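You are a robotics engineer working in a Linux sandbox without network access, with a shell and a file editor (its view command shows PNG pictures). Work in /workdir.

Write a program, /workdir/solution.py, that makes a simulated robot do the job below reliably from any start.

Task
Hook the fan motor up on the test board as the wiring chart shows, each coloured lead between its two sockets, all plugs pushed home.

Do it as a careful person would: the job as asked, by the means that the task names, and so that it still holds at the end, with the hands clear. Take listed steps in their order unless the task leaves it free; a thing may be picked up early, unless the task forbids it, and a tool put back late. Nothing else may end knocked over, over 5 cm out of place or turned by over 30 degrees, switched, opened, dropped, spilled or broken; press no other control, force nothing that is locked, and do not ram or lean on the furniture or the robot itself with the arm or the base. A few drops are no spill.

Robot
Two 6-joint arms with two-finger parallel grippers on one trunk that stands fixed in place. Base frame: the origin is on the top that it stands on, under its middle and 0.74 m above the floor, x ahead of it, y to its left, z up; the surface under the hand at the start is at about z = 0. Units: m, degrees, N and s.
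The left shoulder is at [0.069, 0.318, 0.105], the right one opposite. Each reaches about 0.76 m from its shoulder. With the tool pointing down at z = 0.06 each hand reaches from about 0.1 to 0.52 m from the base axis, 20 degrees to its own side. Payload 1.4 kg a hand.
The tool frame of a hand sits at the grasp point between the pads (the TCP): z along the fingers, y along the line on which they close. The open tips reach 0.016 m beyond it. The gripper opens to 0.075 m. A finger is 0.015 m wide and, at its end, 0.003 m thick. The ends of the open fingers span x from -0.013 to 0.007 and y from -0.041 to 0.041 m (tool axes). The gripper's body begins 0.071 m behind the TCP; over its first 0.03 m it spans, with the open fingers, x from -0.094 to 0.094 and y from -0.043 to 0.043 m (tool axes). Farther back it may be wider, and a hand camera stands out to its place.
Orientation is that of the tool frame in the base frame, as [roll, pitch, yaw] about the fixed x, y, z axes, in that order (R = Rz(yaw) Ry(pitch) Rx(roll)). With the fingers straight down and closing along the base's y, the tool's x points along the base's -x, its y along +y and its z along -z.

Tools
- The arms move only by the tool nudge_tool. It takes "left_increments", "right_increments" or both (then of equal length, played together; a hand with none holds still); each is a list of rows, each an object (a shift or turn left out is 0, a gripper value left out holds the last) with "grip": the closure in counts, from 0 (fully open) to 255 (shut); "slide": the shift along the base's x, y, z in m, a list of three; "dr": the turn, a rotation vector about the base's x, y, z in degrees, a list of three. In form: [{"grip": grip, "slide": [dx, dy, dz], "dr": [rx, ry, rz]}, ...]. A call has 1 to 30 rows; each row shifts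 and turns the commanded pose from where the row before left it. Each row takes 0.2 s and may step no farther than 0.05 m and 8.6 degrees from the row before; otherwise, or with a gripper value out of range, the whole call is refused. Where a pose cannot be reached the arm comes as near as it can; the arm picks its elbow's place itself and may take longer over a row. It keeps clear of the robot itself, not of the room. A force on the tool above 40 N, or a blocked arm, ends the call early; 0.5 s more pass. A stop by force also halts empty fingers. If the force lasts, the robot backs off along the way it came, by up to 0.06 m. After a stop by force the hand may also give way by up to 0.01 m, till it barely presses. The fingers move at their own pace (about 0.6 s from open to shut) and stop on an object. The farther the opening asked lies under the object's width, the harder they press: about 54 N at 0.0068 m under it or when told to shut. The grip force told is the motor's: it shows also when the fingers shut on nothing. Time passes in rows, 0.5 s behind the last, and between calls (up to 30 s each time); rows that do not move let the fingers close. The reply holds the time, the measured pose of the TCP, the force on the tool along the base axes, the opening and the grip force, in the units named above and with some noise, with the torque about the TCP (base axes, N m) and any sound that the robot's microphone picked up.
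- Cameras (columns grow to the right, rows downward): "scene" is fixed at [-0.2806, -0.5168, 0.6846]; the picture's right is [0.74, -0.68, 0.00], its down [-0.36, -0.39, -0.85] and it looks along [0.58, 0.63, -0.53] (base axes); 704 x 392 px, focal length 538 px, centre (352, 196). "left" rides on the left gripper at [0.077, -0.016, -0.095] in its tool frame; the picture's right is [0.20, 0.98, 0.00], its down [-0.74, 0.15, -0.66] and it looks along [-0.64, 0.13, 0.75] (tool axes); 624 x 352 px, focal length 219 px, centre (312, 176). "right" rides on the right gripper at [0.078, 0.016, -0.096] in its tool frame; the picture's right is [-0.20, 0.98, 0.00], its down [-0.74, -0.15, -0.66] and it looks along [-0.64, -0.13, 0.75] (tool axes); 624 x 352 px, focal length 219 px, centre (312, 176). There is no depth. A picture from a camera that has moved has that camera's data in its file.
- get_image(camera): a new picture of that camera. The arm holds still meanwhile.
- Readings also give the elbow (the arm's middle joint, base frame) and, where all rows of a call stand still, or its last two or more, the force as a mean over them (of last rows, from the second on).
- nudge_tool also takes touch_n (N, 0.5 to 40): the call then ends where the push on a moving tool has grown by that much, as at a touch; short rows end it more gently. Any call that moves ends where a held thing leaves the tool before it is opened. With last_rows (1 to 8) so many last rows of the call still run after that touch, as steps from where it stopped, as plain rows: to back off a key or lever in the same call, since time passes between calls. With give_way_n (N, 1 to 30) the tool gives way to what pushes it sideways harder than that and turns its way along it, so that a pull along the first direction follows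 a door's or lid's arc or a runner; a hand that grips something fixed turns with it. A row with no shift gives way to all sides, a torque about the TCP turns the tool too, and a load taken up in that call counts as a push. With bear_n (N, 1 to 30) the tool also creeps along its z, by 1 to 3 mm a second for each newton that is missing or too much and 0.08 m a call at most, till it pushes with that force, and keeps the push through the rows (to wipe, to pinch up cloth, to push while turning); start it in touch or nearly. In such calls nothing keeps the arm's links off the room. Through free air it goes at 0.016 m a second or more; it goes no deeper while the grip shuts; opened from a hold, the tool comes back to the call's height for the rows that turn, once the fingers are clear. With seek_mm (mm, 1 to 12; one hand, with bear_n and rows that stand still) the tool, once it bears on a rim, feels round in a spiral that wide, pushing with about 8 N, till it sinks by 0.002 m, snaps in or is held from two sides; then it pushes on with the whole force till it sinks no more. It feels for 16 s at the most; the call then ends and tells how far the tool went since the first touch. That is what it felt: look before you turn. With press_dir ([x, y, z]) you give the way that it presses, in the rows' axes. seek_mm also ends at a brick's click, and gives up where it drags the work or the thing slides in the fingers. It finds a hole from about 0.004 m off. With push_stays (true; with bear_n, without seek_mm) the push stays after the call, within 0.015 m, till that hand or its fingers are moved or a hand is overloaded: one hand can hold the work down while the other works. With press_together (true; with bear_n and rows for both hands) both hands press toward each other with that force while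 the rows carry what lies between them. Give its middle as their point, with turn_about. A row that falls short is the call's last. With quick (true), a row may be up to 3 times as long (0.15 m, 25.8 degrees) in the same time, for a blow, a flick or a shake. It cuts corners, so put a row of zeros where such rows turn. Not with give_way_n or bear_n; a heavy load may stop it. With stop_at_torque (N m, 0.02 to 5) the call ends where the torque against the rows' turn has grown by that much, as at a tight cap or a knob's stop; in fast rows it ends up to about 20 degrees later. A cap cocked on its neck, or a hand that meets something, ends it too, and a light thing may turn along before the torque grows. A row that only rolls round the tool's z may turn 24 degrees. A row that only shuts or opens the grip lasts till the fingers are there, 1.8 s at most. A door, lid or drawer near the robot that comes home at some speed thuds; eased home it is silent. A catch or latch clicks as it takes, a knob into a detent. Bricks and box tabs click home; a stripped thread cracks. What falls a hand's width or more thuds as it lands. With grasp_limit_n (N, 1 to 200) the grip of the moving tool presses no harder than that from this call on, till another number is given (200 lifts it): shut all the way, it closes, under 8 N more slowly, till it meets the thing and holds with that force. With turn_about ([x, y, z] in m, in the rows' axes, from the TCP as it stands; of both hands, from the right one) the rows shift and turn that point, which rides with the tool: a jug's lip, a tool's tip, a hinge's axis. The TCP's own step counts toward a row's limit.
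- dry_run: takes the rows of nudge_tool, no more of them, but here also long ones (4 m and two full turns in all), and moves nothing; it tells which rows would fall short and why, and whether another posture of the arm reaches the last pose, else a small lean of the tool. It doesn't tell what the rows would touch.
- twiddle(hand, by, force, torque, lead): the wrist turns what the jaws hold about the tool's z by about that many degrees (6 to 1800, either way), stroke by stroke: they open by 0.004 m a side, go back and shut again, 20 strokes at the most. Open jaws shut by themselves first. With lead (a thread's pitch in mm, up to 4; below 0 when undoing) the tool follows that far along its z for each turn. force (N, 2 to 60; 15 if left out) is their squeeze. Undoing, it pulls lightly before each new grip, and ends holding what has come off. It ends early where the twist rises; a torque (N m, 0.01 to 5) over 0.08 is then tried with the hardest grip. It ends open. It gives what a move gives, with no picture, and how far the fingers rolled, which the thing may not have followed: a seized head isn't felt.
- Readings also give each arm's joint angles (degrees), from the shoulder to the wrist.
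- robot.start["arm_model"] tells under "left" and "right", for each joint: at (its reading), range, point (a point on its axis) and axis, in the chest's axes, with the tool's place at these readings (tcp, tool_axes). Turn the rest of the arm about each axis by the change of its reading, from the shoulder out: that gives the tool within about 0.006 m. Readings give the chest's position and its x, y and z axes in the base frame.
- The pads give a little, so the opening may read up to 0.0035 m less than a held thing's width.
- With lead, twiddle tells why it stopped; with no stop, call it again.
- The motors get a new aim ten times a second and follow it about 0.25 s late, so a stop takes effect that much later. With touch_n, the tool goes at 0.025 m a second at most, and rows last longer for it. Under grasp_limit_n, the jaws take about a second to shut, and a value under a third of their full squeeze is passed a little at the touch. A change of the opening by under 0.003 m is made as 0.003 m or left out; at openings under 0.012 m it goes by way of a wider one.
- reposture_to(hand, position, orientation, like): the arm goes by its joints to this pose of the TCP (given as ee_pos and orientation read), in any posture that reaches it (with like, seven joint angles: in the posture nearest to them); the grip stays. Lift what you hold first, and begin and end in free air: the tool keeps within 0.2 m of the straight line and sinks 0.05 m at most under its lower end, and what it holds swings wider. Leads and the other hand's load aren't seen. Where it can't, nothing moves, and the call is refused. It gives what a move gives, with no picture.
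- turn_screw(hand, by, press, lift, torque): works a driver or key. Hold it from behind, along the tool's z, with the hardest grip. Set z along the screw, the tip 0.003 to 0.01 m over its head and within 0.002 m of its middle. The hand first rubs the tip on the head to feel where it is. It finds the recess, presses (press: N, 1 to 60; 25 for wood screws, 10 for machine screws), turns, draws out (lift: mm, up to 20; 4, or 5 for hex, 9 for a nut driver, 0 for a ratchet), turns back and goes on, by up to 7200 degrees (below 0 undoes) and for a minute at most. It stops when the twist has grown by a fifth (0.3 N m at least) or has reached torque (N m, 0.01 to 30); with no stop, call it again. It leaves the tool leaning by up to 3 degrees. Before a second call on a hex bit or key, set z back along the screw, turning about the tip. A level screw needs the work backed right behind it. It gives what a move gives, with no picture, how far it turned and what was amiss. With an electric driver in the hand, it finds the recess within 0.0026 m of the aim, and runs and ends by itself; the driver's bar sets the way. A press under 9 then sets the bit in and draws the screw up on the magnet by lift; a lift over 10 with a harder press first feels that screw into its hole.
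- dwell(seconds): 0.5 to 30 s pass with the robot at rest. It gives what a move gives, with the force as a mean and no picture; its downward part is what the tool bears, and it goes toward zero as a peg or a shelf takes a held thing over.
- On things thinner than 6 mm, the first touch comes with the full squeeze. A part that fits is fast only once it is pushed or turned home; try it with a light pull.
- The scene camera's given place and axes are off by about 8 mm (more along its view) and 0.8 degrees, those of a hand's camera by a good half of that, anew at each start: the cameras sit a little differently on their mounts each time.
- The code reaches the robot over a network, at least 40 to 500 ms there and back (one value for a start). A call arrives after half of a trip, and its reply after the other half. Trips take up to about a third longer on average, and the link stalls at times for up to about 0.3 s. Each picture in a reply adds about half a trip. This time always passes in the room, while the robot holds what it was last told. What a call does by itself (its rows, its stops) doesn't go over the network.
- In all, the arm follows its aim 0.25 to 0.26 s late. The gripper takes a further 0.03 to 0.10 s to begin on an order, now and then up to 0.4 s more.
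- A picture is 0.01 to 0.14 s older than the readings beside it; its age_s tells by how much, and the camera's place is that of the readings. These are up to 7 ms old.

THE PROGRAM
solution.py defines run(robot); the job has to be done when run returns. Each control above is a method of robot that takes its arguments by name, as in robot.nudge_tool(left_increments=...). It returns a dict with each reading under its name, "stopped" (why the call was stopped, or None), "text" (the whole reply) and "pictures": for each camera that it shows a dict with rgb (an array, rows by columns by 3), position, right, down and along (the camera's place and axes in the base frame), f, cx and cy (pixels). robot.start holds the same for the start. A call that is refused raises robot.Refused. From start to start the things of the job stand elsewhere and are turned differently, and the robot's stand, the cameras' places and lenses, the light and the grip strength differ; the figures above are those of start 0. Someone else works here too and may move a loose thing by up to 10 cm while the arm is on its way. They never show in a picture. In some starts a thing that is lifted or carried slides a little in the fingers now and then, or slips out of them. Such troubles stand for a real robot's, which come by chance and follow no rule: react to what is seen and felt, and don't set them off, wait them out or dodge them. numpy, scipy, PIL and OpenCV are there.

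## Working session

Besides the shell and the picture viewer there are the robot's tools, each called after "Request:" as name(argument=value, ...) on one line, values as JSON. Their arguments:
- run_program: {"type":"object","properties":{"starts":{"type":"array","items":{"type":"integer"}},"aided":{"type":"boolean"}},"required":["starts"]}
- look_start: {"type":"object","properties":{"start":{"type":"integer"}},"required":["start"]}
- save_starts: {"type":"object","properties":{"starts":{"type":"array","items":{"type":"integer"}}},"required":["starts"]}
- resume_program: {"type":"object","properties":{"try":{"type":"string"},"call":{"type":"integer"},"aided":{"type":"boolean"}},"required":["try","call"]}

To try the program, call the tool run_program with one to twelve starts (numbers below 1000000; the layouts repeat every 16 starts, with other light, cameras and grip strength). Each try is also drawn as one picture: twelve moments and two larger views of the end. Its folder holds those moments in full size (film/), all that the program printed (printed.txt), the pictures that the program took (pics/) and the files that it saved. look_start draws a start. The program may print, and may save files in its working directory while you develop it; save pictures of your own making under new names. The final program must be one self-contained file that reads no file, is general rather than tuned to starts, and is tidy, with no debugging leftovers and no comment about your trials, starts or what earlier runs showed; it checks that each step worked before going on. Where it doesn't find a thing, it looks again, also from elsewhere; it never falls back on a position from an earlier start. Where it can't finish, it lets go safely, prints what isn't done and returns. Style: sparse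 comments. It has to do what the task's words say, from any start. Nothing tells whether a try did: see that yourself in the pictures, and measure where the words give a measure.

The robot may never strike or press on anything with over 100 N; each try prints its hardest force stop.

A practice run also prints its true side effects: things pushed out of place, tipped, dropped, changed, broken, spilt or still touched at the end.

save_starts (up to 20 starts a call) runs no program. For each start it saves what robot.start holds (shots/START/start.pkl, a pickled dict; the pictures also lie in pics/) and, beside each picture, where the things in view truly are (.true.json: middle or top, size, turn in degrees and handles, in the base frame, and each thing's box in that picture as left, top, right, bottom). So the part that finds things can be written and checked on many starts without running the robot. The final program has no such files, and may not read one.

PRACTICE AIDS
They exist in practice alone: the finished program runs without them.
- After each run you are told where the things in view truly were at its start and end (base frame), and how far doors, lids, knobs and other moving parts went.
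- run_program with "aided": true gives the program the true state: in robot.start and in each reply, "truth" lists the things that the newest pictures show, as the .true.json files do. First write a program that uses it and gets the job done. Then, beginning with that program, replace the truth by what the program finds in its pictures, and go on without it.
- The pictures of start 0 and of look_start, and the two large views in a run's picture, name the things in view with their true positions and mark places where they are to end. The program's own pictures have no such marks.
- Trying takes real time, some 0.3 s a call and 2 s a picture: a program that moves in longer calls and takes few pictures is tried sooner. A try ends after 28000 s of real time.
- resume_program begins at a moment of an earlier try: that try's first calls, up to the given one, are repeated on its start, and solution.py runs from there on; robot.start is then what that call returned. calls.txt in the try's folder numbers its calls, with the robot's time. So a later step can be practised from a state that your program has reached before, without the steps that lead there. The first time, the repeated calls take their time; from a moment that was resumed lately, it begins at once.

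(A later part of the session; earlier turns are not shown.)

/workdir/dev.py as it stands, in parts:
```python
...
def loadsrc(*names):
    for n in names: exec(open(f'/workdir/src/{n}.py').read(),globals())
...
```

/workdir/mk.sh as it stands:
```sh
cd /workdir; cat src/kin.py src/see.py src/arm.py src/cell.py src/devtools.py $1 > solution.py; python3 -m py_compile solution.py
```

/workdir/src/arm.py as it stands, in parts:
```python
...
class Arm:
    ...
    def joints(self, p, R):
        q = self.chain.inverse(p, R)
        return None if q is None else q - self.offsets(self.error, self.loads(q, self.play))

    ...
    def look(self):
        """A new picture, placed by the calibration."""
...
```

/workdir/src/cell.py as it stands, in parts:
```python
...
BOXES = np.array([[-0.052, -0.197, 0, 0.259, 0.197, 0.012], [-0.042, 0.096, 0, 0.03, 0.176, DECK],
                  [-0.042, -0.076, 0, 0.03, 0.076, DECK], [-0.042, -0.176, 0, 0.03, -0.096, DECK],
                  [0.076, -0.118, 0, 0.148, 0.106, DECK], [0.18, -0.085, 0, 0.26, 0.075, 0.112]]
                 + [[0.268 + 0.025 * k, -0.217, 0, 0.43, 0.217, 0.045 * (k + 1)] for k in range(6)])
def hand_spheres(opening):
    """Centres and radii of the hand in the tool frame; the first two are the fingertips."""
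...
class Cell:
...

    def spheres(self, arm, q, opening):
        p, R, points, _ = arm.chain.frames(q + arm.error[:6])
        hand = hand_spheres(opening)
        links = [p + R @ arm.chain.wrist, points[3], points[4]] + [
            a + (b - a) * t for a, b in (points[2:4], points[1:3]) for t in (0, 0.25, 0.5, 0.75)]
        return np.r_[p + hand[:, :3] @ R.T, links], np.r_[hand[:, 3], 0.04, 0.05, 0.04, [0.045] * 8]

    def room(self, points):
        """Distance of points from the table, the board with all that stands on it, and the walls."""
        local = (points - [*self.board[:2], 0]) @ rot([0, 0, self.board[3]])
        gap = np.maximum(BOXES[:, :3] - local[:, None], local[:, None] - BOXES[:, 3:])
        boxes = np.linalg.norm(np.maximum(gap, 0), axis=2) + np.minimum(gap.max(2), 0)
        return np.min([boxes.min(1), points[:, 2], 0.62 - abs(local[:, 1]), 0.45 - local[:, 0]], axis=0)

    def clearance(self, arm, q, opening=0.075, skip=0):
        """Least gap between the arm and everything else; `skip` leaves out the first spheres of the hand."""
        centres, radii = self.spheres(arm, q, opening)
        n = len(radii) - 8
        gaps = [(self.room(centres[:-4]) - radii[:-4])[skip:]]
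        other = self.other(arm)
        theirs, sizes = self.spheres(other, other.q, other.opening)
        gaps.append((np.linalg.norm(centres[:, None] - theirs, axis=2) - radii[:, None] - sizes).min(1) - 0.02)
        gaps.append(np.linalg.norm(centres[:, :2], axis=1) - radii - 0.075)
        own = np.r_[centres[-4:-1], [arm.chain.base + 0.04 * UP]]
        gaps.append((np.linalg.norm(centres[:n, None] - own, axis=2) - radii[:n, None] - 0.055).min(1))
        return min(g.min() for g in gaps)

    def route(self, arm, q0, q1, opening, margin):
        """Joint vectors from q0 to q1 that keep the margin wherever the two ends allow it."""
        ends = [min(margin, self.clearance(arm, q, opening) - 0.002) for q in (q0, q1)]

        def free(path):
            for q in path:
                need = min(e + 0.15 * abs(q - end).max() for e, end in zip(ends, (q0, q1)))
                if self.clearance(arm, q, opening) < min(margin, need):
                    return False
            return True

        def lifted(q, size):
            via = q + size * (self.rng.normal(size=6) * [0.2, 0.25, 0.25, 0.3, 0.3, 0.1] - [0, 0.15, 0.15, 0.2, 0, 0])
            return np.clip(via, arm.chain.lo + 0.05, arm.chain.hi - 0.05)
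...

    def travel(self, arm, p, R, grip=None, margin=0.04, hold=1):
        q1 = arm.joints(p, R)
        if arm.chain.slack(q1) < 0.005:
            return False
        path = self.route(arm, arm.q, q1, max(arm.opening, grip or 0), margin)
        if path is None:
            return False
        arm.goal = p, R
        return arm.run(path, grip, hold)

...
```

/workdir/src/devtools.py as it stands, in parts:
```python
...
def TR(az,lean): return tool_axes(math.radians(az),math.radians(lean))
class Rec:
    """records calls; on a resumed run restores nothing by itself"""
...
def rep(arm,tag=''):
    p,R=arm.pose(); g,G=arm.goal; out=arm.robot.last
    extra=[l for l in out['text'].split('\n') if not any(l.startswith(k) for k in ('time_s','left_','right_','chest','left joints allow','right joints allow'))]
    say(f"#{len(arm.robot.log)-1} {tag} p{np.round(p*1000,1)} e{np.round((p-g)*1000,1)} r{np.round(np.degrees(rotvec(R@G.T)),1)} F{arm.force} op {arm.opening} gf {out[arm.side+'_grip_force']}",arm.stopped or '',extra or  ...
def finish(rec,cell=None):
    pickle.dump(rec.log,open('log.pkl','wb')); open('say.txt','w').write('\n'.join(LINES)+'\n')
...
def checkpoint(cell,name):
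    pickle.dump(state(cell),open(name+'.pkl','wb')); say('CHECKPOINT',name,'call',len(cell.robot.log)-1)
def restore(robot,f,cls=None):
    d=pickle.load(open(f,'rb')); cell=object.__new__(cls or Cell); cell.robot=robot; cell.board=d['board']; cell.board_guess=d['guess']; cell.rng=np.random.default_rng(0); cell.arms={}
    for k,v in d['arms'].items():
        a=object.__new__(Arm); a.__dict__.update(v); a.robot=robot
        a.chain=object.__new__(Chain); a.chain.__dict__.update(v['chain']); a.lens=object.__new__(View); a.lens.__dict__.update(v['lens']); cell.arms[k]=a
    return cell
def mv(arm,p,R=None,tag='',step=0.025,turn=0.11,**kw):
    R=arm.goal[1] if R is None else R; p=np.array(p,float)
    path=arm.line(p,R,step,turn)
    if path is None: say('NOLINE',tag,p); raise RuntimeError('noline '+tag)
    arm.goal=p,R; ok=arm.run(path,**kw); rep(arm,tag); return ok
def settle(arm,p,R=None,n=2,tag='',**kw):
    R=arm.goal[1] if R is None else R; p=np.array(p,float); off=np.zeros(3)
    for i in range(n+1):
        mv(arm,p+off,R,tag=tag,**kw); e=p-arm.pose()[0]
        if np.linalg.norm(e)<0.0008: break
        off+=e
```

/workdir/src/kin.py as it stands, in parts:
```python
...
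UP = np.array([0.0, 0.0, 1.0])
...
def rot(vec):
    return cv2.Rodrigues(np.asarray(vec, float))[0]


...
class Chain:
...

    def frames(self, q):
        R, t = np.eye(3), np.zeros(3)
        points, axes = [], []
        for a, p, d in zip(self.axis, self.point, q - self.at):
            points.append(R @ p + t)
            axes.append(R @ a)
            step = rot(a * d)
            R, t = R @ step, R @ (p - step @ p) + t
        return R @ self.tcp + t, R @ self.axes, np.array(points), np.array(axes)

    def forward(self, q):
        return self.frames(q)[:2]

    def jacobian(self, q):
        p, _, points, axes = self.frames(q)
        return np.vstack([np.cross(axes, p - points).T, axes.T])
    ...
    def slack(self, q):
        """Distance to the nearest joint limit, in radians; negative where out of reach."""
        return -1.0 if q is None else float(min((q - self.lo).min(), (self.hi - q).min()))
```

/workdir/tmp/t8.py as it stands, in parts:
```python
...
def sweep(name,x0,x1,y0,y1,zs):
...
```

```bash
cd /workdir && cat src/devtools.py exp/e6.py sh.py dev.py; ls runs; nproc; free -g
```

```text
import pickle, os
np.set_printoptions(precision=4, suppress=True, linewidth=200)
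def TR(az,lean): return tool_axes(math.radians(az),math.radians(lean))
class Rec:
    """records calls; on a resumed run restores nothing by itself"""
    def __init__(s,robot): s.r=robot; s.start=robot.start; s.Refused=robot.Refused; s.log=[('start',None,robot.start)]; s.last=robot.start
    def __getattr__(s,name):
        if name.startswith('__'): raise AttributeError(name)
        def f(**kw):
            out=getattr(s.r,name)(**kw); s.log.append((name,kw,out))
            if 'left_ee_pos' in out: s.last=out
            return out
        return f
LINES=[]
def say(*a): LINES.append(' '.join(str(x) for x in a))
def rep(arm,tag=''):
    p,R=arm.pose(); g,G=arm.goal; out=arm.robot.last
    extra=[l for l in out['text'].split('\n') if not any(l.startswith(k) for k in ('time_s','left_','right_','chest','left joints allow','right joints allow'))]
    say(f"#{len(arm.robot.log)-1} {tag} p{np.round(p*1000,1)} e{np.round((p-g)*1000,1)} r{np.round(np.degrees(rotvec(R@G.T)),1)} F{arm.force} op {arm.opening} gf {out[arm.side+'_grip_force']}",arm.stopped or '',extra or '')
def finish(rec,cell=None):
    pickle.dump(rec.log,open('log.pkl','wb')); open('say.txt','w').write('\n'.join(LINES)+'\n')
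def state(cell):
    return dict(board=cell.board,guess=cell.board_guess,arms={k:{**{n:v for n,v in a.__dict__.items() if n not in('robot','chain','lens')},'chain':a.chain.__dict__,'lens':a.lens.__dict__} for k,a in cell.arms.items()})
def checkpoint(cell,name):
    pickle.dump(state(cell),open(name+'.pkl','wb')); say('CHECKPOINT',name,'call',len(cell.robot.log)-1)
def restore(robot,f,cls=None):
    d=pickle.load(open(f,'rb')); cell=object.__new__(cls or Cell); cell.robot=robot; cell.board=d['board']; cell.board_guess=d['guess']; cell.rng=np.random.default_rng(0); cell.arms={}
    for k,v in d['arms'].items():
        a=object.__new__(Arm); a.__dict__.update(v); a.robot=robot
        a.chain=object.__new__(Chain); a.chain.__dict__.update(v['chain']); a.lens=object.__new__(View); a.lens.__dict__.update(v['lens']); cell.arms[k]=a
    return cell
def mv(arm,p,R=None,tag='',step=0.025,turn=0.11,**kw):
    R=arm.goal[1] if R is None else R; p=np.array(p,float)
    path=arm.line(p,R,step,turn)
    if path is None: say('NOLINE',tag,p); raise RuntimeError('noline '+tag)
    arm.goal=p,R; ok=arm.run(path,**kw); rep(arm,tag); return ok
def settle(arm,p,R=None,n=2,tag='',**kw):
    R=arm.goal[1] if R is None else R; p=np.array(p,float); off=np.zeros(3)
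    for i in range(n+1):
        mv(arm,p+off,R,tag=tag,**kw); e=p-arm.pose()[0]
        if np.linalg.norm(e)<0.0008: break
        off+=e
def run(robot):
    rec=Rec(robot)
    try:
        cell=restore(rec,'/workdir/runs/006_start8/c1.pkl'); a=cell.arms['left']; r=cell.arms['right']; B=cell.board
        cell.travel(r,np.array([0.19,0.14,0.07]),TR(42,42),margin=0.02); rep(r,'observer')
        tip=np.array([0.3025,0.2605,0.0065]); az=87; R=TR(az,-33); pin=-np.array([math.cos(math.radians(az)),math.sin(math.radians(az)),0])
        G=np.array([-0.002,0,0.0107]); g=tip-0.033*pin
        tcp=g-R@G
        settle(a,tcp+[0,0,0.015],R,tag='low',n=1)
        mv(a,a.goal[0]-[0,0,0.017],tag='down'); a.look()
        a.run([],grip=0,hold=5); rep(a,'shut'); a.look()
        mv(a,tcp+[0,0,0.06],tag='lift'); a.look()
        R=TR(90,20); yw=B[1]+0.176; x=B[0]-0.006
        at=lambda y,z: np.array([x,yw+y,z])-R@G
        mv(a,at(0.05,0.08),R,tag='lean'); a.look()
        settle(a,at(0.028,0.052),n=1,tag='pre'); a.look(); r.look()
        checkpoint(cell,'c2')
        for y in (0.02,0.013,0.006,0.0,-0.005):
            mv(a,at(y,0.052),tag=f'push{y}',step=0.003); a.look(); r.look()
        mv(a,at(0.02,0.08),tag='away'); a.look(); r.look(); rec.get_image(camera='scene')
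        checkpoint(cell,'c3')
    finally:
        finish(rec)
# usage: sh.py [run] cols scale [crop x0,y0,x1,y1|-] [calls...]  -> tmp/a.png  (default: all pictures of the log)
import sys, pickle, glob, cv2, numpy as np
a=sys.argv[1:]
run=a.pop(0) if a[0].startswith('runs') else sorted(glob.glob('runs/*'))[-1]
cols,sc,crop=int(a[0]),float(a[1]),a[2]; want=[int(x) for x in a[3:]]
log=pickle.load(open(run+'/log.pkl','rb')); ims=[]
for k,(n,kw,o) in enumerate(log):
    if n=='get_image' and (not want or k in want):
        im=o['pictures'][kw['camera']]['rgb']
        if kw['camera']=='scene': im=cv2.resize(im,(624,352))
        if crop!='-': x0,y0,x1,y1=map(int,crop.split(',')); im=im[y0:y1,x0:x1]
        im=(255*(im/255)**0.8).astype(np.uint8)
        im=cv2.resize(im,None,fx=sc,fy=sc,interpolation=cv2.INTER_CUBIC if sc>1 else cv2.INTER_AREA)[...,::-1].copy()
        cv2.putText(im,str(k),(4,14),0,0.5,(0,255,0),1); ims.append(im)
while len(ims)%cols: ims.append(ims[0]*0)
cv2.imwrite('tmp/a.png',np.vstack([np.hstack(ims[i:i+cols]) for i in range(0,len(ims),cols)]))
import pickle, json, glob, os, sys
exec(open('/workdir/src/kin.py').read())
np.set_printoptions(precision=4,suppress=True,linewidth=160)
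def loadpic(f):
    f=f[:-4] if f.endswith('.png') else f
    d=json.load(open(f+'.json')); d={k:(np.array(v) if isinstance(v,list) else v) for k,v in d.items()}
    d['rgb']=cv2.imread(f+'.png')[...,::-1].copy(); return d
def proj(p,X):
    d=np.asarray(X)-p['position']; z=d@p['along']
    return np.stack([p['cx']+p['f']*(d@p['right'])/z,p['cy']+p['f']*(d@p['down'])/z],-1)
def rect(p,z,x0,x1,y0,y1,res):
    xs=np.arange(x1,x0,-res); ys=np.arange(y1,y0,-res)
    X=np.stack(np.broadcast_arrays(xs[:,None],ys[None,:],z),-1)
    uv=(proj(p,X)-0.5).astype(np.float32)
    uv[(X-p['position'])@p['along']<0.01]=-10
    return cv2.remap(p['rgb'],uv[...,0],uv[...,1],cv2.INTER_CUBIC)
def save(f,im): cv2.imwrite(f,np.ascontiguousarray(im[...,::-1]))
def grid(ims,cols):
    ims=list(ims)
    while len(ims)%cols: ims.append(ims[0]*0)
    return np.vstack([np.hstack(ims[i:i+cols]) for i in range(0,len(ims),cols)])
def loadsrc(*names):
    for n in names: exec(open(f'/workdir/src/{n}.py').read(),globals())
class Fake:
    Refused=Exception
    def __init__(s,log): s.start=log[0][2]; s.log=log
def viewof(arm,pic):
    arm.robot=type('R',(),{'get_image':lambda s,camera:{'pictures':{camera:pic}}})()
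    return arm.look()
002_start1
003_start8
004_start8
005_start0
005_start3
005_start8
006_start8
007_start8
008_start8
2
               total        used        free      shared  buff/cache   available
Mem:               3           0           3           0           0           3
Swap:              0           0           0
```

```bash
cd /workdir && cat runs/008_start8/say.txt; ls runs/008_start8 runs/008_start8/film; python3 sh.py runs/008_start8 3 0.8 -
```

```text
#1 observer p[194.4 139.9  67.1] e[ 4.4 -0.1 -2.9] r[-0.7  0.3 -0.1] F[0.1 3.  0.8] op 0.075 gf 0.1  
#2 low p[305.1 297.9  33.2] e[0.6 0.3 1.6] r[ 0.7 -0.3 -0.7] F[ 0.7 -0.1  2.3] op 0.035 gf 0.1  
#3 low p[304.8 297.6  31.9] e[1.  0.2 2. ] r[ 0.8 -0.4 -0.7] F[-0.2 -0.5  2.2] op 0.035 gf 0.0  
#4 down p[304.  298.3  16.4] e[0.2 1.  3.4] r[ 0.6 -0.2 -0.4] F[0.1 0.  4.7] op 0.035 gf 0.1  
#6 shut p[301.4 298.   16.5] e[-2.5  0.7  3.5] r[ 0.2  0.2 -0.2] F[-0.1 -0.1  2. ] op 0.0121 gf 60.3  
#8 lift p[301.3 297.3  71.1] e[-3.2 -0.3 -5.5] r[-0.1  0.8 -0.1] F[-1.1  0.1 -3.2] op 0.0121 gf 60.3  
#10 lean p[278.3 249.2  87.4] e[-1.2  1.5 -2. ] r[-0.5 -0.   0.1] F[-4.2  3.6 -2.6] op 0.0121 gf 60.4  
#12 pre p[278.5 226.1  65.6] e[-1.   0.4  4.3] r[-0.1 -0.2  0. ] F[-1.2  3.2  0.8] op 0.0121 gf 59.6  
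#13 pre p[279.7 225.3  61.4] e[-0.8  0.   4.3] r[-0.  -0.2 -0.1] F[0.8 1.5 1.9] op 0.0121 gf 60.6  
CHECKPOINT c2 call 15
NOLINE push0.02 [0.2795 0.2177 0.0614]
runs/008_start8:
c2.pkl
calls.txt
film
film.png
log.pkl
pics
printed.txt
say.txt
solution.py

runs/008_start8/film:
00_72s.png
01_72s.png
02_77s.png
03_77s.png
04_77s.png
05_82s.png
06_82s.png
07_88s.png
08_88s.png
09_88s.png
10_89s.png
11_89s.png
```

View /workdir/tmp/a.png

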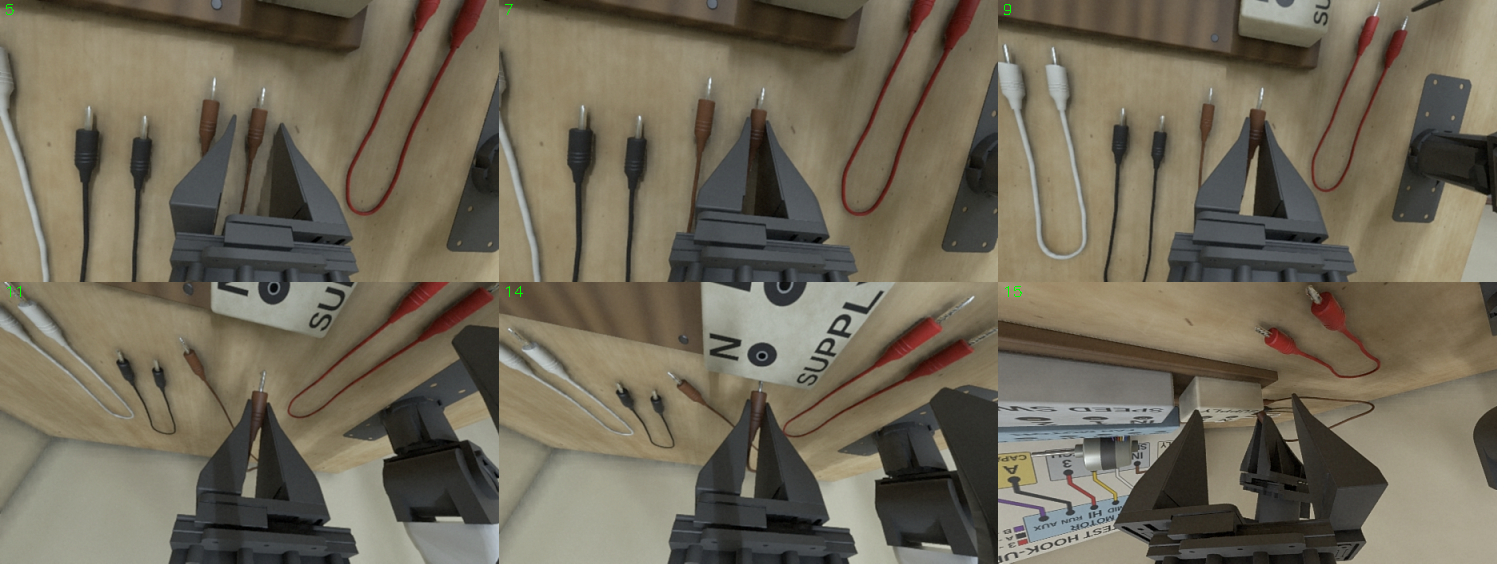

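View /workdir/start0/pics/000_scene.png

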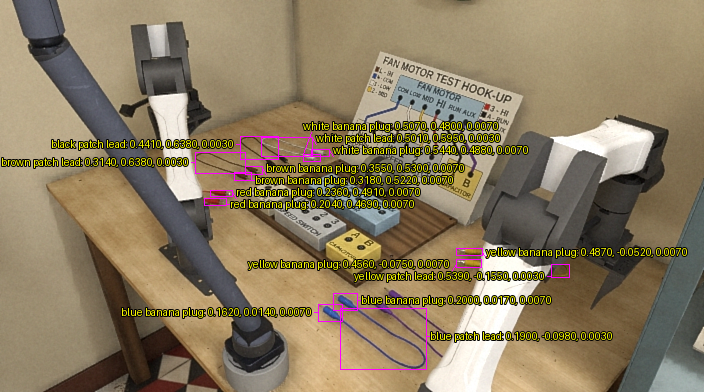

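```bash
cd /workdir && cat > tmp/t1.py <<'E'
exec(open('/workdir/dev.py').read()); loadsrc('see','arm','cell','devtools')
cell=restore(None,'runs/008_start8/c2.pkl'); a=cell.arms['left']
print(np.degrees(a.chain.lo),np.degrees(a.chain.hi),np.degrees(a.q))
for az in (90,80,70,60):
  for p in ([0.2795,0.2177,0.0614],[0.2795,0.19,0.0614]):
    q=a.joints(np.array(p),TR(az,20)); print(az,np.degrees(q))
print(a.chain.links,a.chain.shoulder,a.chain.wrist)
E
python3 tmp/t1.py
```

```text
[-148.  -88.    2.  -88.    2. -118.] [173. 118. 175.  88. 178. 118.] [ 22.6375  -4.084  121.5504  68.0076 108.5578 116.4018]
90 [ 24.382   -3.1256 120.6787  68.5619 108.3129 118.2454]
90 [ 30.127    0.1395 117.5795  70.2127 107.3811 124.1974]
80 [ 24.5939  -4.6567 121.9865  65.4352 109.4687 107.9777]
80 [ 30.3857  -1.2974 118.8641  67.2177 108.8526 114.0706]
70 [ 24.6993  -6.282  123.3899  61.9716 110.0471  97.4875]
70 [ 30.5474  -2.8536 120.2693  63.8764 109.7788 103.6971]
60 [ 24.6913  -7.9463 124.8442  58.3001 110.0052  86.841 ]
60 [ 30.6042  -4.479  121.7543  60.2139 110.1066  93.1308]
[np.float64(0.2640337289059866), np.float64(0.2522273974016304), np.float64(0.07394848204795972)] [0.02  0.105] [-0.0441  0.     -0.1663]
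```

```bash
cd /workdir
cat > exp/e7.py <<'E'
def run(robot):
    rec=Rec(robot)
    try:
        cell=restore(rec,'/workdir/runs/008_start8/c2.pkl'); a=cell.arms['left']; r=cell.arms['right']; B=cell.board
        G=np.array([-0.002,0,0.0107])
        mv(a,a.goal[0]+[0,0.01,0.04],tag='up')
        cell.travel(r,np.array([0.335,0.075,0.085]),TR(85,35),margin=0.02); rep(r,'observer')
        R=TR(0,15); xw=B[0]+0.030; y=B[1]+0.155
        at=lambda x,z: np.array([xw+x,y,z])-R@G
        mv(a,at(0.04,0.09),R,tag='over')
        settle(a,at(0.032,0.056),n=1,tag='pre'); a.look(); r.look()
        a.run([],grip=0,hold=3,grasp_limit_n=15); rep(a,'soft'); a.look()
        for x in (0.022,0.014,0.007,0.002,-0.002):
            mv(a,at(x,0.058),tag=f'push{x}',step=0.003); a.look(); r.look()
        mv(a,at(0.015,0.058),tag='back'); a.run([],grip=0,hold=3,grasp_limit_n=200); rep(a,'hard')
        mv(a,at(0.015,0.1),tag='away'); a.look(); r.look(); rec.get_image(camera='scene')
        checkpoint(cell,'c3')
    finally:
        finish(rec)
E
sh mk.sh exp/e7.py; tail -3 runs/008_start8/calls.txt | cut -c1-200
```

```text
48 88.5 s nudge_tool
49 88.6 s get_image
50 88.9 s get_image
```

Request:
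resume_program(try="008_start8", call=50, aided=true)

```text
start 8: the program ran to its end; ended at 113 s after 29 calls; force stops 0; side effects: hook brown a is still touched; picture: runs/009_start8/film.png
truly, at the start (base frame, m): brown patch lead middle [0.34, 0.397, 0.003]; brown banana plug middle [0.315, 0.284, 0.007], turned -8.0 degrees; brown banana plug middle [0.352, 0.282, 0.007], turned -176.0 degrees; blue patch lead middle [0.184, -0.321, 0.003]; blue banana plug middle [0.174, -0.206, 0.007], turned -178.0 degrees; blue banana plug middle [0.212, -0.209, 0.007], turned -6.0 degrees; white patch lead middle [0.502, 0.38, 0.003]; white banana plug middle [0.495, 0.265, 0.007], turned 1.0 degrees; white banana plug middle [0.533, 0.268, 0.007], turned -166.0 degrees; yellow patch lead middle [0.467, -0.339, 0.003]; yellow banana plug middle [0.509, -0.231, 0.007], turned 153.0 degrees; yellow banana plug middle [0.542, -0.25, 0.007], turned -32.0 degrees; red patch lead middle [0.192, 0.284, 0.003]; red banana plug middle [0.151, 0.176, 0.007], turned -12.0 degrees; red banana plug middle [0.188, 0.168, 0.007], turned 170.0 degrees; black patch lead middle [0.428, 0.429, 0.003]
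truly, at the end (base frame, m): brown patch lead middle [0.438, 0.176, 0.071]; brown banana plug middle [0.333, 0.177, 0.09], turned -10.0 degrees; brown banana plug middle [0.364, 0.251, 0.008], turned 40.0 degrees; blue patch lead middle [0.184, -0.321, 0.003]; blue banana plug middle [0.212, -0.209, 0.007], turned -6.0 degrees; white patch lead middle [0.502, 0.38, 0.003]; white banana plug middle [0.495, 0.265, 0.007], turned 1.0 degrees; yellow patch lead middle [0.467, -0.339, 0.003]; yellow banana plug middle [0.509, -0.231, 0.007], turned 153.0 degrees; yellow banana plug middle [0.542, -0.25, 0.007], turned -32.0 degrees; red patch lead middle [0.192, 0.284, 0.003]; red banana plug middle [0.151, 0.176, 0.007], turned -12.0 degrees; red banana plug middle [0.188, 0.168, 0.007], turned 170.0 degrees; black patch lead middle [0.428, 0.429, 0.003]; black banana plug middle [0.401, 0.316, 0.007], turned -4.0 degrees; black banana plug middle [0.439, 0.314, 0.007], turned -176.0 degrees
```

```bash
cd /workdir && cat runs/009_start8/say.txt; python3 sh.py 4 0.62 -
```

```text
#1 up p[277.3 231.7  91.5] e[-3.2 -3.7 -5.7] r[ 0.1  0.8 -0.2] F[-2.1 -2.2 -4.4] op 0.0121 gf 59.9  
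#1 observer p[194.3 139.8  67.4] e[ 4.3 -0.2 -2.6] r[-0.6  0.3  0. ] F[0.1 3.  0.8] op 0.075 gf 0.0  
#2 over p[362.5 157.8 105.1] e[ 11.7 -24.4   5.3] r[-6.5 -3.3  6.8] F[-2.6 -7.5 -1.4] op 0.012 gf 59.4  
#3 pre p[353.9 151.6  81.6] e[ 11.  -30.6  15.8] r[-8.  -2.4  5.8] F[  7.  -10.4   9.4] op 0.0121 gf 60.1  
#4 pre p[345.6 160.8  72.1] e[ 13.8 -52.   22.1] r[-12.8  -2.8   7.4] F[  6.1 -17.7  12. ] op 0.0121 gf 60.1  
#7 soft p[345.6 160.8  71.9] e[ 13.8 -52.   21.9] r[-12.8  -2.8   7.4] F[  2.4 -16.   10.5] op 0.0121 gf 18.4  
#9 push0.022 p[352.  158.4  80.9] e[ 19.2 -23.9  13.1] r[-8.1 -4.6  6.8] F[-2.  -3.4  3.1] op 0.0121 gf 18.7  
#12 push0.014 p[350.5 156.3  81.5] e[ 25.6 -26.   13.7] r[-7.4 -5.   6.2] F[10.4 -7.2  5.3] op 0.0121 gf 18.0  
#15 push0.007 p[349.5 155.6  83.5] e[ 31.7 -26.6  15.7] r[-7.4 -6.3  5.9] F[10.2 -7.4  5.6] op 0.0122 gf 18.2  
#18 push0.002 p[348.  155.   85.4] e[ 35.2 -27.2  17.5] r[-7.8 -7.2  5.7] F[12.3 -7.6  7.2] op 0.0122 gf 18.5  
#21 push-0.002 p[347.4 155.   86.7] e[ 38.6 -27.2  18.9] r[-8.1 -8.   5.7] F[10.8 -6.8  6.6] op 0.0122 gf 18.7  
#24 back p[348.3 154.3  82.8] e[ 22.4 -28.   15. ] r[-7.4 -6.2  5.4] F[-2.9 -3.5 -0.4] op 0.0122 gf 18.5  
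#25 hard p[348.4 154.3  82.8] e[ 22.5 -28.   15. ] r[-7.4 -6.2  5.5] F[-0.5 -5.3  2. ] op 0.0121 gf 60.2  
#26 away p[321.8 179.2 103.9] e[-4.  -3.  -5.9] r[-0.9  0.7  0.3] F[-3.5  0.6 -4.8] op 0.012 gf 60.1  
CHECKPOINT c3 call 29
```

View /workdir/tmp/a.png

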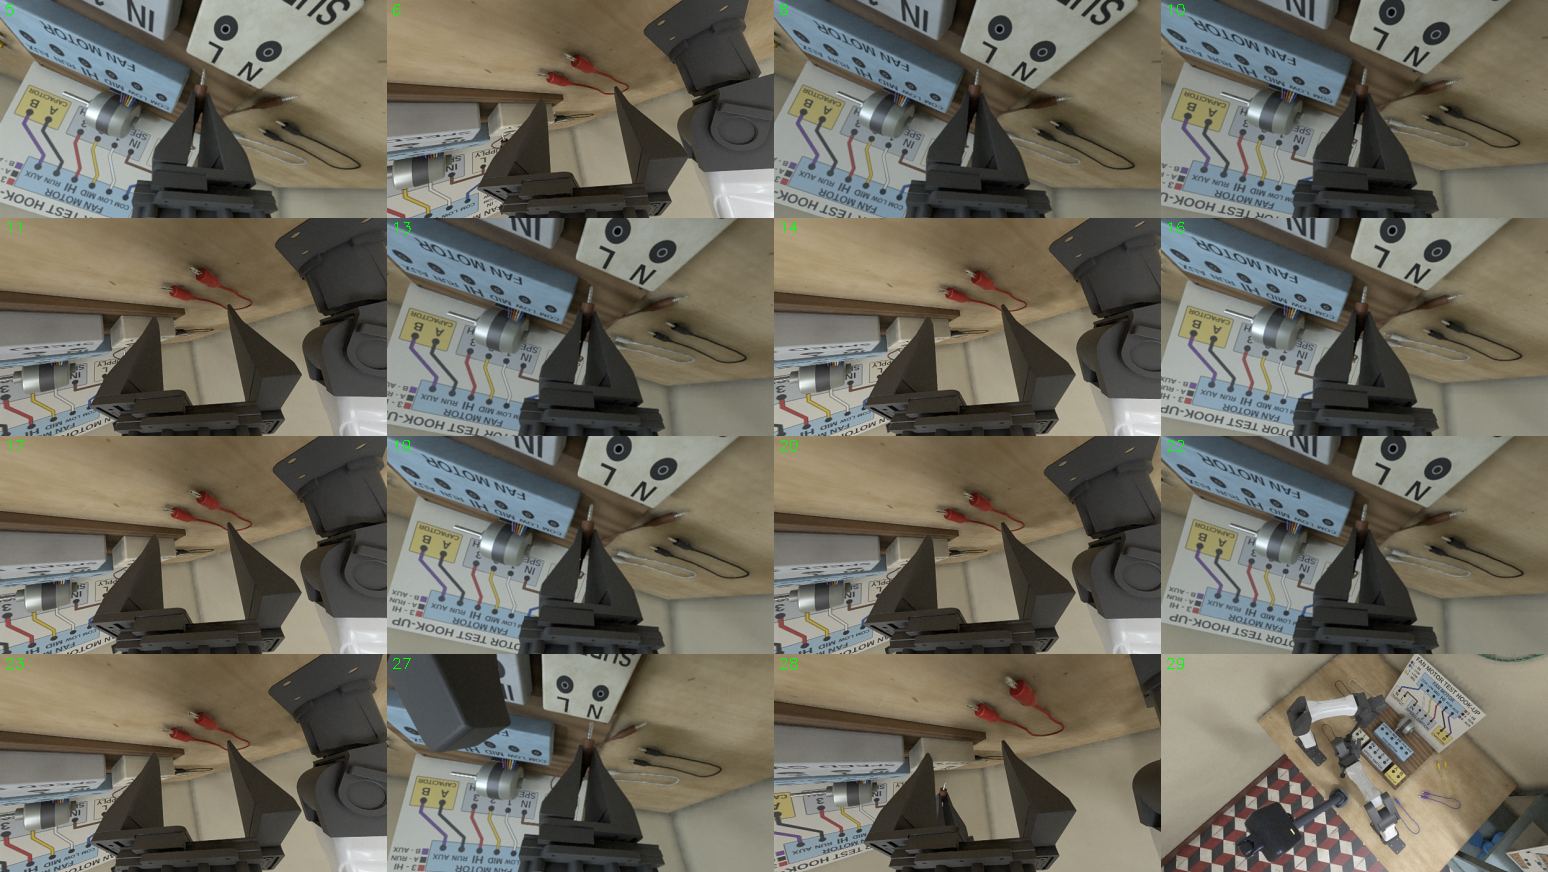

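```bash
cd /workdir && cat > tmp/t1.py <<'E'
exec(open('/workdir/dev.py').read()); loadsrc('see','arm','cell','devtools')
cell=restore(None,'runs/008_start8/c2.pkl'); a=cell.arms['left']; r=cell.arms['right']
a.q=a.joints(np.array([0.335,0.182,0.07]),TR(0,15))
for p,az,l in [((0.335,0.075,0.085),85,35),((0.335,0.05,0.085),85,35),((0.335,0.05,0.1),75,40),((0.32,0.04,0.1),70,40),((0.3,0.03,0.11),70,35)]:
    q=r.joints(np.array(p),TR(az,l)); print(p,r.chain.slack(q),cell.clearance(r,q) if q is not None else None)
E
python3 tmp/t1.py
```

```text
(0.335, 0.075, 0.085) 0.8998454474081773 0.0009252203428763116
(0.335, 0.05, 0.085) 0.9126313008443261 0.023164244690426532
(0.335, 0.05, 0.1) 1.0653990841112364 0.03994885932803363
(0.32, 0.04, 0.1) 1.1132467713394711 0.042064690988519296
(0.3, 0.03, 0.11) 0.9600113527420758 0.05121537534876468
```

```bash
cd /workdir && sed -i 's/cell.travel(r,np.array(\[0.335,0.075,0.085\]),TR(85,35),margin=0.02)/assert cell.travel(r,np.array([0.335,0.05,0.09]),TR(80,35),margin=0.02,grip=0.075)/' exp/e7.py && sed -i "s/mv(a,a.goal\[0\]+\[0,0.01,0.04\],tag='up')/mv(a,a.goal[0]+[0.02,0.03,0.05],tag='up')/" exp/e7.py && sh mk.sh exp/e7.py
```

```text
(no output)
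```

Request:
resume_program(try="008_start8", call=50)

```text
start 8: the program crashed; ended at 90 s after 1 calls; force stops 0; side effects: hook brown a is still touched; picture: runs/010_start8/film.png
truly, at the start (base frame, m): brown patch lead middle [0.34, 0.397, 0.003]; brown banana plug middle [0.315, 0.284, 0.007], turned -8.0 degrees; brown banana plug middle [0.352, 0.282, 0.007], turned -176.0 degrees; blue patch lead middle [0.184, -0.321, 0.003]; blue banana plug middle [0.174, -0.206, 0.007], turned -178.0 degrees; blue banana plug middle [0.212, -0.209, 0.007], turned -6.0 degrees; white patch lead middle [0.502, 0.38, 0.003]; white banana plug middle [0.495, 0.265, 0.007], turned 1.0 degrees; white banana plug middle [0.533, 0.268, 0.007], turned -166.0 degrees; yellow patch lead middle [0.467, -0.339, 0.003]; yellow banana plug middle [0.509, -0.231, 0.007], turned 153.0 degrees; yellow banana plug middle [0.542, -0.25, 0.007], turned -32.0 degrees; red patch lead middle [0.192, 0.284, 0.003]; red banana plug middle [0.151, 0.176, 0.007], turned -12.0 degrees; red banana plug middle [0.188, 0.168, 0.007], turned 170.0 degrees; black patch lead middle [0.428, 0.429, 0.003]
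truly, at the end (base frame, m): brown patch lead middle [0.293, 0.355, 0.07]; brown banana plug middle [0.308, 0.251, 0.09], turned 81.0 degrees; brown banana plug middle [0.362, 0.277, 0.007], turned -149.0 degrees; blue patch lead middle [0.184, -0.321, 0.003]; blue banana plug middle [0.212, -0.209, 0.007], turned -6.0 degrees; white patch lead middle [0.502, 0.38, 0.003]; white banana plug middle [0.495, 0.265, 0.007], turned 1.0 degrees; white banana plug middle [0.533, 0.268, 0.007], turned -166.0 degrees; yellow patch lead middle [0.467, -0.339, 0.003]; yellow banana plug middle [0.509, -0.231, 0.007], turned 153.0 degrees; yellow banana plug middle [0.542, -0.25, 0.007], turned -32.0 degrees; red patch lead middle [0.192, 0.284, 0.003]; red banana plug middle [0.151, 0.176, 0.007], turned -12.0 degrees; red banana plug middle [0.188, 0.168, 0.007], turned 170.0 degrees; black patch lead middle [0.428, 0.429, 0.003]; black banana plug middle [0.401, 0.316, 0.007], turned -9.0 degrees
Traceback (most recent call last):
  File "solution.py", line 572, in run
    assert cell.travel(r,np.array([0.335,0.05,0.09]),TR(80,35),margin=0.02,grip=0.075); rep(r,'observer')
           ~~~~~~~~~~~^^^^^^^^^^^^^^^^^^^^^^^^^^^^^^^^^^^^^^^^^^^^^^^^^^^^^^^^^^^^^^^^
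AssertionError
```

```bash
cd /workdir && cat > tmp/t1.py <<'E'
exec(open('/workdir/dev.py').read()); loadsrc('see','arm','cell','devtools')
cell=restore(None,'runs/008_start8/c2.pkl'); a=cell.arms['left']; r=cell.arms['right']
a.q=a.joints(a.goal[0]+[0.02,0.03,0.05],a.goal[1])
q1=r.joints(np.array([0.335,0.05,0.09]),TR(80,35))
print(cell.clearance(r,r.q),cell.clearance(r,q1),np.degrees(r.q),np.degrees(q1))
for q in r.sweep(r.q,q1): print(np.round(cell.clearance(r,q),4),r.chain.forward(q)[0])
print(cell.route(r,r.q,q1,0.075,0.02) is not None)
E
python3 tmp/t1.py; cat runs/010_start8/say.txt
```

```text
-0.0035600540942993114 0.005751934124334921 [ 77.9185  19.7261  99.6257  22.6846 111.1362  30.3607] [ 46.8563  18.5864  93.4496  34.4644  69.6973 -26.1657]
-0.0103 [0.2139 0.1407 0.0757]
-0.0238 [0.231  0.1313 0.0766]
-0.0262 [0.2477 0.1215 0.0781]
-0.0213 [0.2641 0.1113 0.0803]
-0.0175 [0.2801 0.1008 0.083 ]
-0.0263 [0.2957 0.0901 0.0863]
-0.022 [0.3109 0.0791 0.0902]
-0.0076 [0.3257 0.0679 0.0947]
0.0058 [0.3401 0.0565 0.0998]
False
#1 up p[298.3 251.6 103.4] e[-2.3 -3.8 -3.7] r[-0.6  0.4 -0.2] F[-2.5 -1.3 -1.7] op 0.0121 gf 59.2  
```

```bash
cd /workdir && python3 - <<'E'
s=open('src/kin.py').read()
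old=s[s.index("    def frames(self, q):"):s.index("    def forward(self, q):")]
new='''    def frames(self, q):
        """Tool pose, and a point on each joint's axis with that axis; q may be a stack of joint vectors."""
        angle = (np.asarray(q) - self.at)[..., None, None]
        cross = np.cross(np.eye(3), self.axis[:, None])
        steps = np.eye(3) + np.sin(angle) * cross + (1 - np.cos(angle)) * (cross @ cross)
        R, p = np.eye(3), np.broadcast_to(self.point[0], (*steps.shape[:-3], 3))
        points, axes = [], []
        for i, link in enumerate(np.diff(self.point, axis=0, append=[self.tcp])):
            R = R @ steps[..., i, :, :]
            points.append(p)
            axes.append(R @ self.axis[i])
            p = p + R @ link
        return p, R @ self.axes, np.stack(points, -2), np.stack(axes, -2)

'''
s=s.replace(old,new); open('src/kin2.py','w').write(s)
E
cat > tmp/t1.py <<'E'
exec(open('/workdir/dev.py').read()); loadsrc('see','arm','cell','devtools')
cell=restore(None,'runs/008_start8/c2.pkl'); a=cell.arms['left']; r=cell.arms['right']
old=a.chain.frames(a.q)
loadsrc('kin2'); cell=restore(None,'runs/008_start8/c2.pkl'); a=cell.arms['left']
new=a.chain.frames(a.q); nb=a.chain.frames(np.array([a.q,a.q]))
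print([abs(x-y).max() for x,y in zip(old,new)],[abs(x-y[1]).max() for x,y in zip(old,nb)])
import time; t=time.time()
for i in range(1000): a.chain.frames(a.q)
print(time.time()-t)
E
python3 tmp/t1.py && mv src/kin2.py src/kin.py
python3 - <<'E'
s=open('/workdir/src/cell.py').read()
old=s[s.index("    def spheres(self, arm, q, opening):"):s.index("    def travel(self")]
new='''    def spheres(self, arm, q, opening):
        p, R, points, _ = arm.chain.frames(q + arm.error[:6])
        hand = np.r_[hand_spheres(opening), [[*arm.chain.wrist, 0.04]]]
        share = np.zeros((10, 6))
        for row, (joint, t) in zip(share, [(3, 0), (4, 0)] + [(j, t) for j in (2, 1) for t in (0, 0.25, 0.5, 0.75)]):
            row[joint:joint + 2] = 1 - t, t
        centres = np.concatenate([p[..., None, :] + hand[:, :3] @ R.swapaxes(-1, -2), share @ points], -2)
        return centres, np.r_[hand[:, 3], 0.05, 0.04, [0.045] * 8]

    def room(self, points):
        """Distance of points from the table, the board with all that stands on it, and the walls."""
        local = (points - [*self.board[:2], 0]) @ rot([0, 0, self.board[3]])
        gap = np.maximum(BOXES[:, :3] - local[..., None, :], local[..., None, :] - BOXES[:, 3:])
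        boxes = np.linalg.norm(np.maximum(gap, 0), axis=-1) + np.minimum(gap.max(-1), 0)
        return np.min([boxes.min(-1), points[..., 2], 0.62 - abs(local[..., 1]), 0.45 - local[..., 0]], axis=0)

    def clearance(self, arm, q, opening=0.075, skip=0):
        """Least gap between the arm and everything else; `skip` leaves out the first spheres of the hand."""
        centres, radii = self.spheres(arm, q, opening)
        other = self.other(arm)
        theirs, sizes = self.spheres(other, other.q, other.opening)
        gaps = [(self.room(centres[..., :-4, :]) - radii[:-4])[..., skip:],
                (np.linalg.norm(centres[..., None, :] - theirs, axis=-1) - sizes).min(-1) - radii - 0.02,
                np.linalg.norm(centres[..., :2], axis=-1) - radii - 0.075]
        for own in (*np.moveaxis(centres[..., -4:-1, None, :], -3, 0), arm.chain.base + 0.04 * UP):
            gaps.append(np.linalg.norm(centres[..., :-8, :] - own, axis=-1) - radii[:-8] - 0.055)
        return np.concatenate(gaps, -1).min(-1)

    def route(self, arm, q0, q1, opening, margin):
        """Joint vectors from q0 to q1 that keep the margin wherever the two ends allow it."""
        ends = np.array([q0, q1])
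        spare = self.clearance(arm, ends, opening) - 0.002

        def reach(a, b):
            path = np.array(arm.sweep(a, b))
            need = np.minimum(margin, (spare + 0.12 * abs(path[:, None] - ends).max(2)).min(1))
            return list(path[np.cumprod(self.clearance(arm, path, opening) >= need) > 0]), len(path)

        def free(a, b):
            done, length = reach(a, b)
            return len(done) == length

        def grow(tree, target):
            near = min(tree, key=lambda branch: abs(branch[-1] - target).max())
            done, length = reach(near[-1], target)
            if done:
                tree.append(near + [done[-1]])
            return len(done) == length

        trees = [[q0]], [[q1]]
        stops = [q0, q1] if free(q0, q1) else None
        for k in range(600):
            if stops:
                break
            mine, theirs = trees[k % 2], trees[1 - k % 2]
            spread = self.rng.normal(size=6) * [0.2, 0.25, 0.25, 0.3, 0.3, 0.1] - [0, 0.2, 0.1, 0.2, 0, 0]
            target = q0 + (q1 - q0) * self.rng.random() * (k % 3 == 0) if k % 2 == 0 else q1
            grow(mine, np.clip(target + (0.5 + k / 150) * spread, arm.chain.lo + 0.05, arm.chain.hi - 0.05))
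            if grow(theirs, mine[-1][-1]):
                stops = trees[0][-1] + trees[1][-1][-2::-1]
        if not stops:
            return None
        fine = [q0] + [q for a, b in zip(stops, stops[1:]) for q in arm.sweep(a, b)]
        path, i = [], 0
        while i < len(fine) - 1:
            j = next(j for j in range(len(fine) - 1, i, -1) if j == i + 1 or free(fine[i], fine[j]))
            path, i = path + arm.sweep(fine[i], fine[j]), j
        return path

'''
s=s.replace(old,new); open('/workdir/src/cell.py','w').write(s)
E
cat > tmp/t1.py <<'E'
exec(open('/workdir/dev.py').read()); loadsrc('see','arm','cell','devtools')
cell=restore(None,'runs/008_start8/c2.pkl'); a=cell.arms['left']; r=cell.arms['right']
a.q=a.joints(a.goal[0]+[0.02,0.03,0.05],a.goal[1])
q1=r.joints(np.array([0.335,0.05,0.09]),TR(80,35))
print(cell.clearance(r,r.q),cell.clearance(r,q1),np.degrees(r.q),np.degrees(q1))
import time;t=time.time()
P=cell.route(r,r.q,q1,0.075,0.02); print(time.time()-t)
for q in P: print(np.round(cell.clearance(r,q),4),r.chain.forward(q)[0])
E
python3 tmp/t1.py
```

```text
[np.float64(8.290590436388356e-14), np.float64(2.136069099378801e-12), np.float64(3.5860203695392556e-14), np.float64(9.790779298413099e-14)] [np.float64(8.290590436388356e-14), np.float64(2.136069099378801e-12), np.float64(3.5860203695392556e-14), np.float64(9.790779298413099e-14)]
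0.08093738555908203
-0.0035600540942006403 0.005751934124546099 [ 77.9185  19.7261  99.6257  22.6846 111.1362  30.3607] [ 46.8563  18.5864  93.4496  34.4644  69.6973 -26.1657]
0.5238003730773926
0.0054 [0.2026 0.1272 0.0861]
0.0124 [0.2073 0.1044 0.096 ]
0.0194 [0.2106 0.0812 0.1053]
0.0305 [0.2124 0.0578 0.1138]
0.0378 [0.2126 0.0343 0.1215]
0.0454 [0.2114 0.0109 0.1284]
0.049 [ 0.2088 -0.0123  0.1345]
0.0494 [ 0.2047 -0.0351  0.1398]
0.0532 [ 0.1993 -0.0573  0.1442]
0.0599 [ 0.1925 -0.0788  0.1478]
0.0637 [ 0.2059 -0.0611  0.1468]
0.071 [ 0.2203 -0.0438  0.1447]
0.0755 [ 0.2355 -0.0271  0.1415]
0.0705 [ 0.2515 -0.011   0.1373]
0.0646 [0.2682 0.0043 0.1319]
0.0504 [0.2855 0.0188 0.1255]
0.0339 [0.3033 0.0324 0.118 ]
0.02 [0.3215 0.045  0.1094]
0.0058 [0.3401 0.0565 0.0998]
```

```bash
cd /workdir && sh mk.sh exp/e7.py
```

```text
(no output)
```

Request:
resume_program(try="008_start8", call=50)

```text
start 8: the program ran to its end; ended at 116 s after 30 calls; force stops 0; side effects: hook brown a is still touched; picture: runs/011_start8/film.png
truly, at the start (base frame, m): brown patch lead middle [0.34, 0.397, 0.003]; brown banana plug middle [0.315, 0.284, 0.007], turned -8.0 degrees; brown banana plug middle [0.352, 0.282, 0.007], turned -176.0 degrees; blue patch lead middle [0.184, -0.321, 0.003]; blue banana plug middle [0.174, -0.206, 0.007], turned -178.0 degrees; blue banana plug middle [0.212, -0.209, 0.007], turned -6.0 degrees; white patch lead middle [0.502, 0.38, 0.003]; white banana plug middle [0.495, 0.265, 0.007], turned 1.0 degrees; white banana plug middle [0.533, 0.268, 0.007], turned -166.0 degrees; yellow patch lead middle [0.467, -0.339, 0.003]; yellow banana plug middle [0.509, -0.231, 0.007], turned 153.0 degrees; yellow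 banana plug middle [0.542, -0.25, 0.007], turned -32.0 degrees; red patch lead middle [0.192, 0.284, 0.003]; red banana plug middle [0.151, 0.176, 0.007], turned -12.0 degrees; red banana plug middle [0.188, 0.168, 0.007], turned 170.0 degrees; black patch lead middle [0.428, 0.429, 0.003]
truly, at the end (base frame, m): brown patch lead middle [0.439, 0.18, 0.072]; brown banana plug middle [0.335, 0.183, 0.088], turned -9.0 degrees; brown banana plug middle [0.361, 0.249, 0.008], turned 45.0 degrees; blue patch lead middle [0.184, -0.321, 0.003]; white patch lead middle [0.502, 0.38, 0.003]; white banana plug middle [0.495, 0.265, 0.007], turned 1.0 degrees; yellow patch lead middle [0.467, -0.339, 0.003]; yellow banana plug middle [0.509, -0.231, 0.007], turned 153.0 degrees; yellow banana plug middle [0.542, -0.25, 0.007], turned -32.0 degrees; red patch lead middle [0.192, 0.284, 0.003]; red banana plug middle [0.151, 0.176, 0.007], turned -12.0 degrees; red banana plug middle [0.188, 0.168, 0.007], turned 170.0 degrees; black patch lead middle [0.428, 0.429, 0.003]; black banana plug middle [0.401, 0.316, 0.007], turned -4.0 degrees; black banana plug middle [0.439, 0.314, 0.007], turned -176.0 degrees; purple patch lead middle [0.397, -0.387, 0.004]
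```

```bash
cd /workdir && cat $(ls -d runs/* | tail -1)/say.txt; python3 sh.py 4 1.2 170,40,490,260
```

```text
#1 up p[297.9 251.7 103.1] e[-2.7 -3.6 -4. ] r[-0.6  0.5 -0.2] F[-5.4 -0.3 -3.8] op 0.0121 gf 59.3  
#2 observer p[329.6  49.1  91.6] e[-5.4 -0.9  1.6] r[-0.1 -0.1 -0.1] F[-3.4 -2.7 -0.8] op 0.075 gf 0.1  
#3 over p[346.8 188.4  99.7] e[-4.1  6.2 -0.1] r[0.5 0.4 1.2] F[-5.4  2.8 -2.2] op 0.012 gf 60.4  
#4 pre p[343.  183.6  70.2] e[0.2 1.4 4.3] r[ 0.3 -0.4  0.2] F[ 0.9 -0.3  2. ] op 0.0121 gf 59.8  
#5 pre p[342.7 182.6  66.3] e[0.1 1.7 4.8] r[ 0.2 -0.4 -0. ] F[0.5 0.5 1.7] op 0.0121 gf 59.8  
#8 soft p[342.6 182.7  65. ] e[0.  1.8 3.5] r[ 0.2 -0.4  0.1] F[ 1.5 -0.5  0.7] op 0.0121 gf 18.4  
#10 push0.022 p[337.6 182.2  66.7] e[ 4.7 -0.  -1.2] r[ 0.1 -0.4 -0.1] F[ 5.4 -0.7  0.1] op 0.0122 gf 18.4  
#13 push0.014 p[336.6 181.5  68.4] e[11.7 -0.7  0.6] r[-0.  -1.9  0.1] F[ 5.5 -0.6  1.2] op 0.0122 gf 18.6  
#16 push0.007 p[335.3 181.2  69.9] e[17.4 -1.1  2.1] r[-0.1 -3.5  0.2] F[ 8.4 -2.3  0.4] op 0.0122 gf 18.8  
#19 push0.002 p[333.8 180.7  70.7] e[21.  -1.5  2.8] r[-0.2 -4.3  0.4] F[ 8.4 -1.5  0.9] op 0.0122 gf 18.9  
#22 push-0.002 p[332.6 180.7  71.9] e[23.8 -1.5  4. ] r[-0.1 -4.9  0.5] F[ 5.9 -0.4  0.4] op 0.0121 gf 18.2  
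#25 back p[334.5 178.7  69.8] e[ 8.7 -3.6  2. ] r[-0.2 -3.5 -0. ] F[-3.8  1.5 -2.3] op 0.0121 gf 17.5  
#26 hard p[334.4 178.8  69.8] e[ 8.6 -3.5  2. ] r[-0.2 -3.5 -0. ] F[-2.4  0.3 -1.5] op 0.0121 gf 60.0  
#27 away p[323.1 184.  102.4] e[-2.7  1.7 -7.4] r[1.4 0.5 0.1] F[ 0.2 -0.2 -3.3] op 0.0121 gf 60.1  
CHECKPOINT c3 call 30
```

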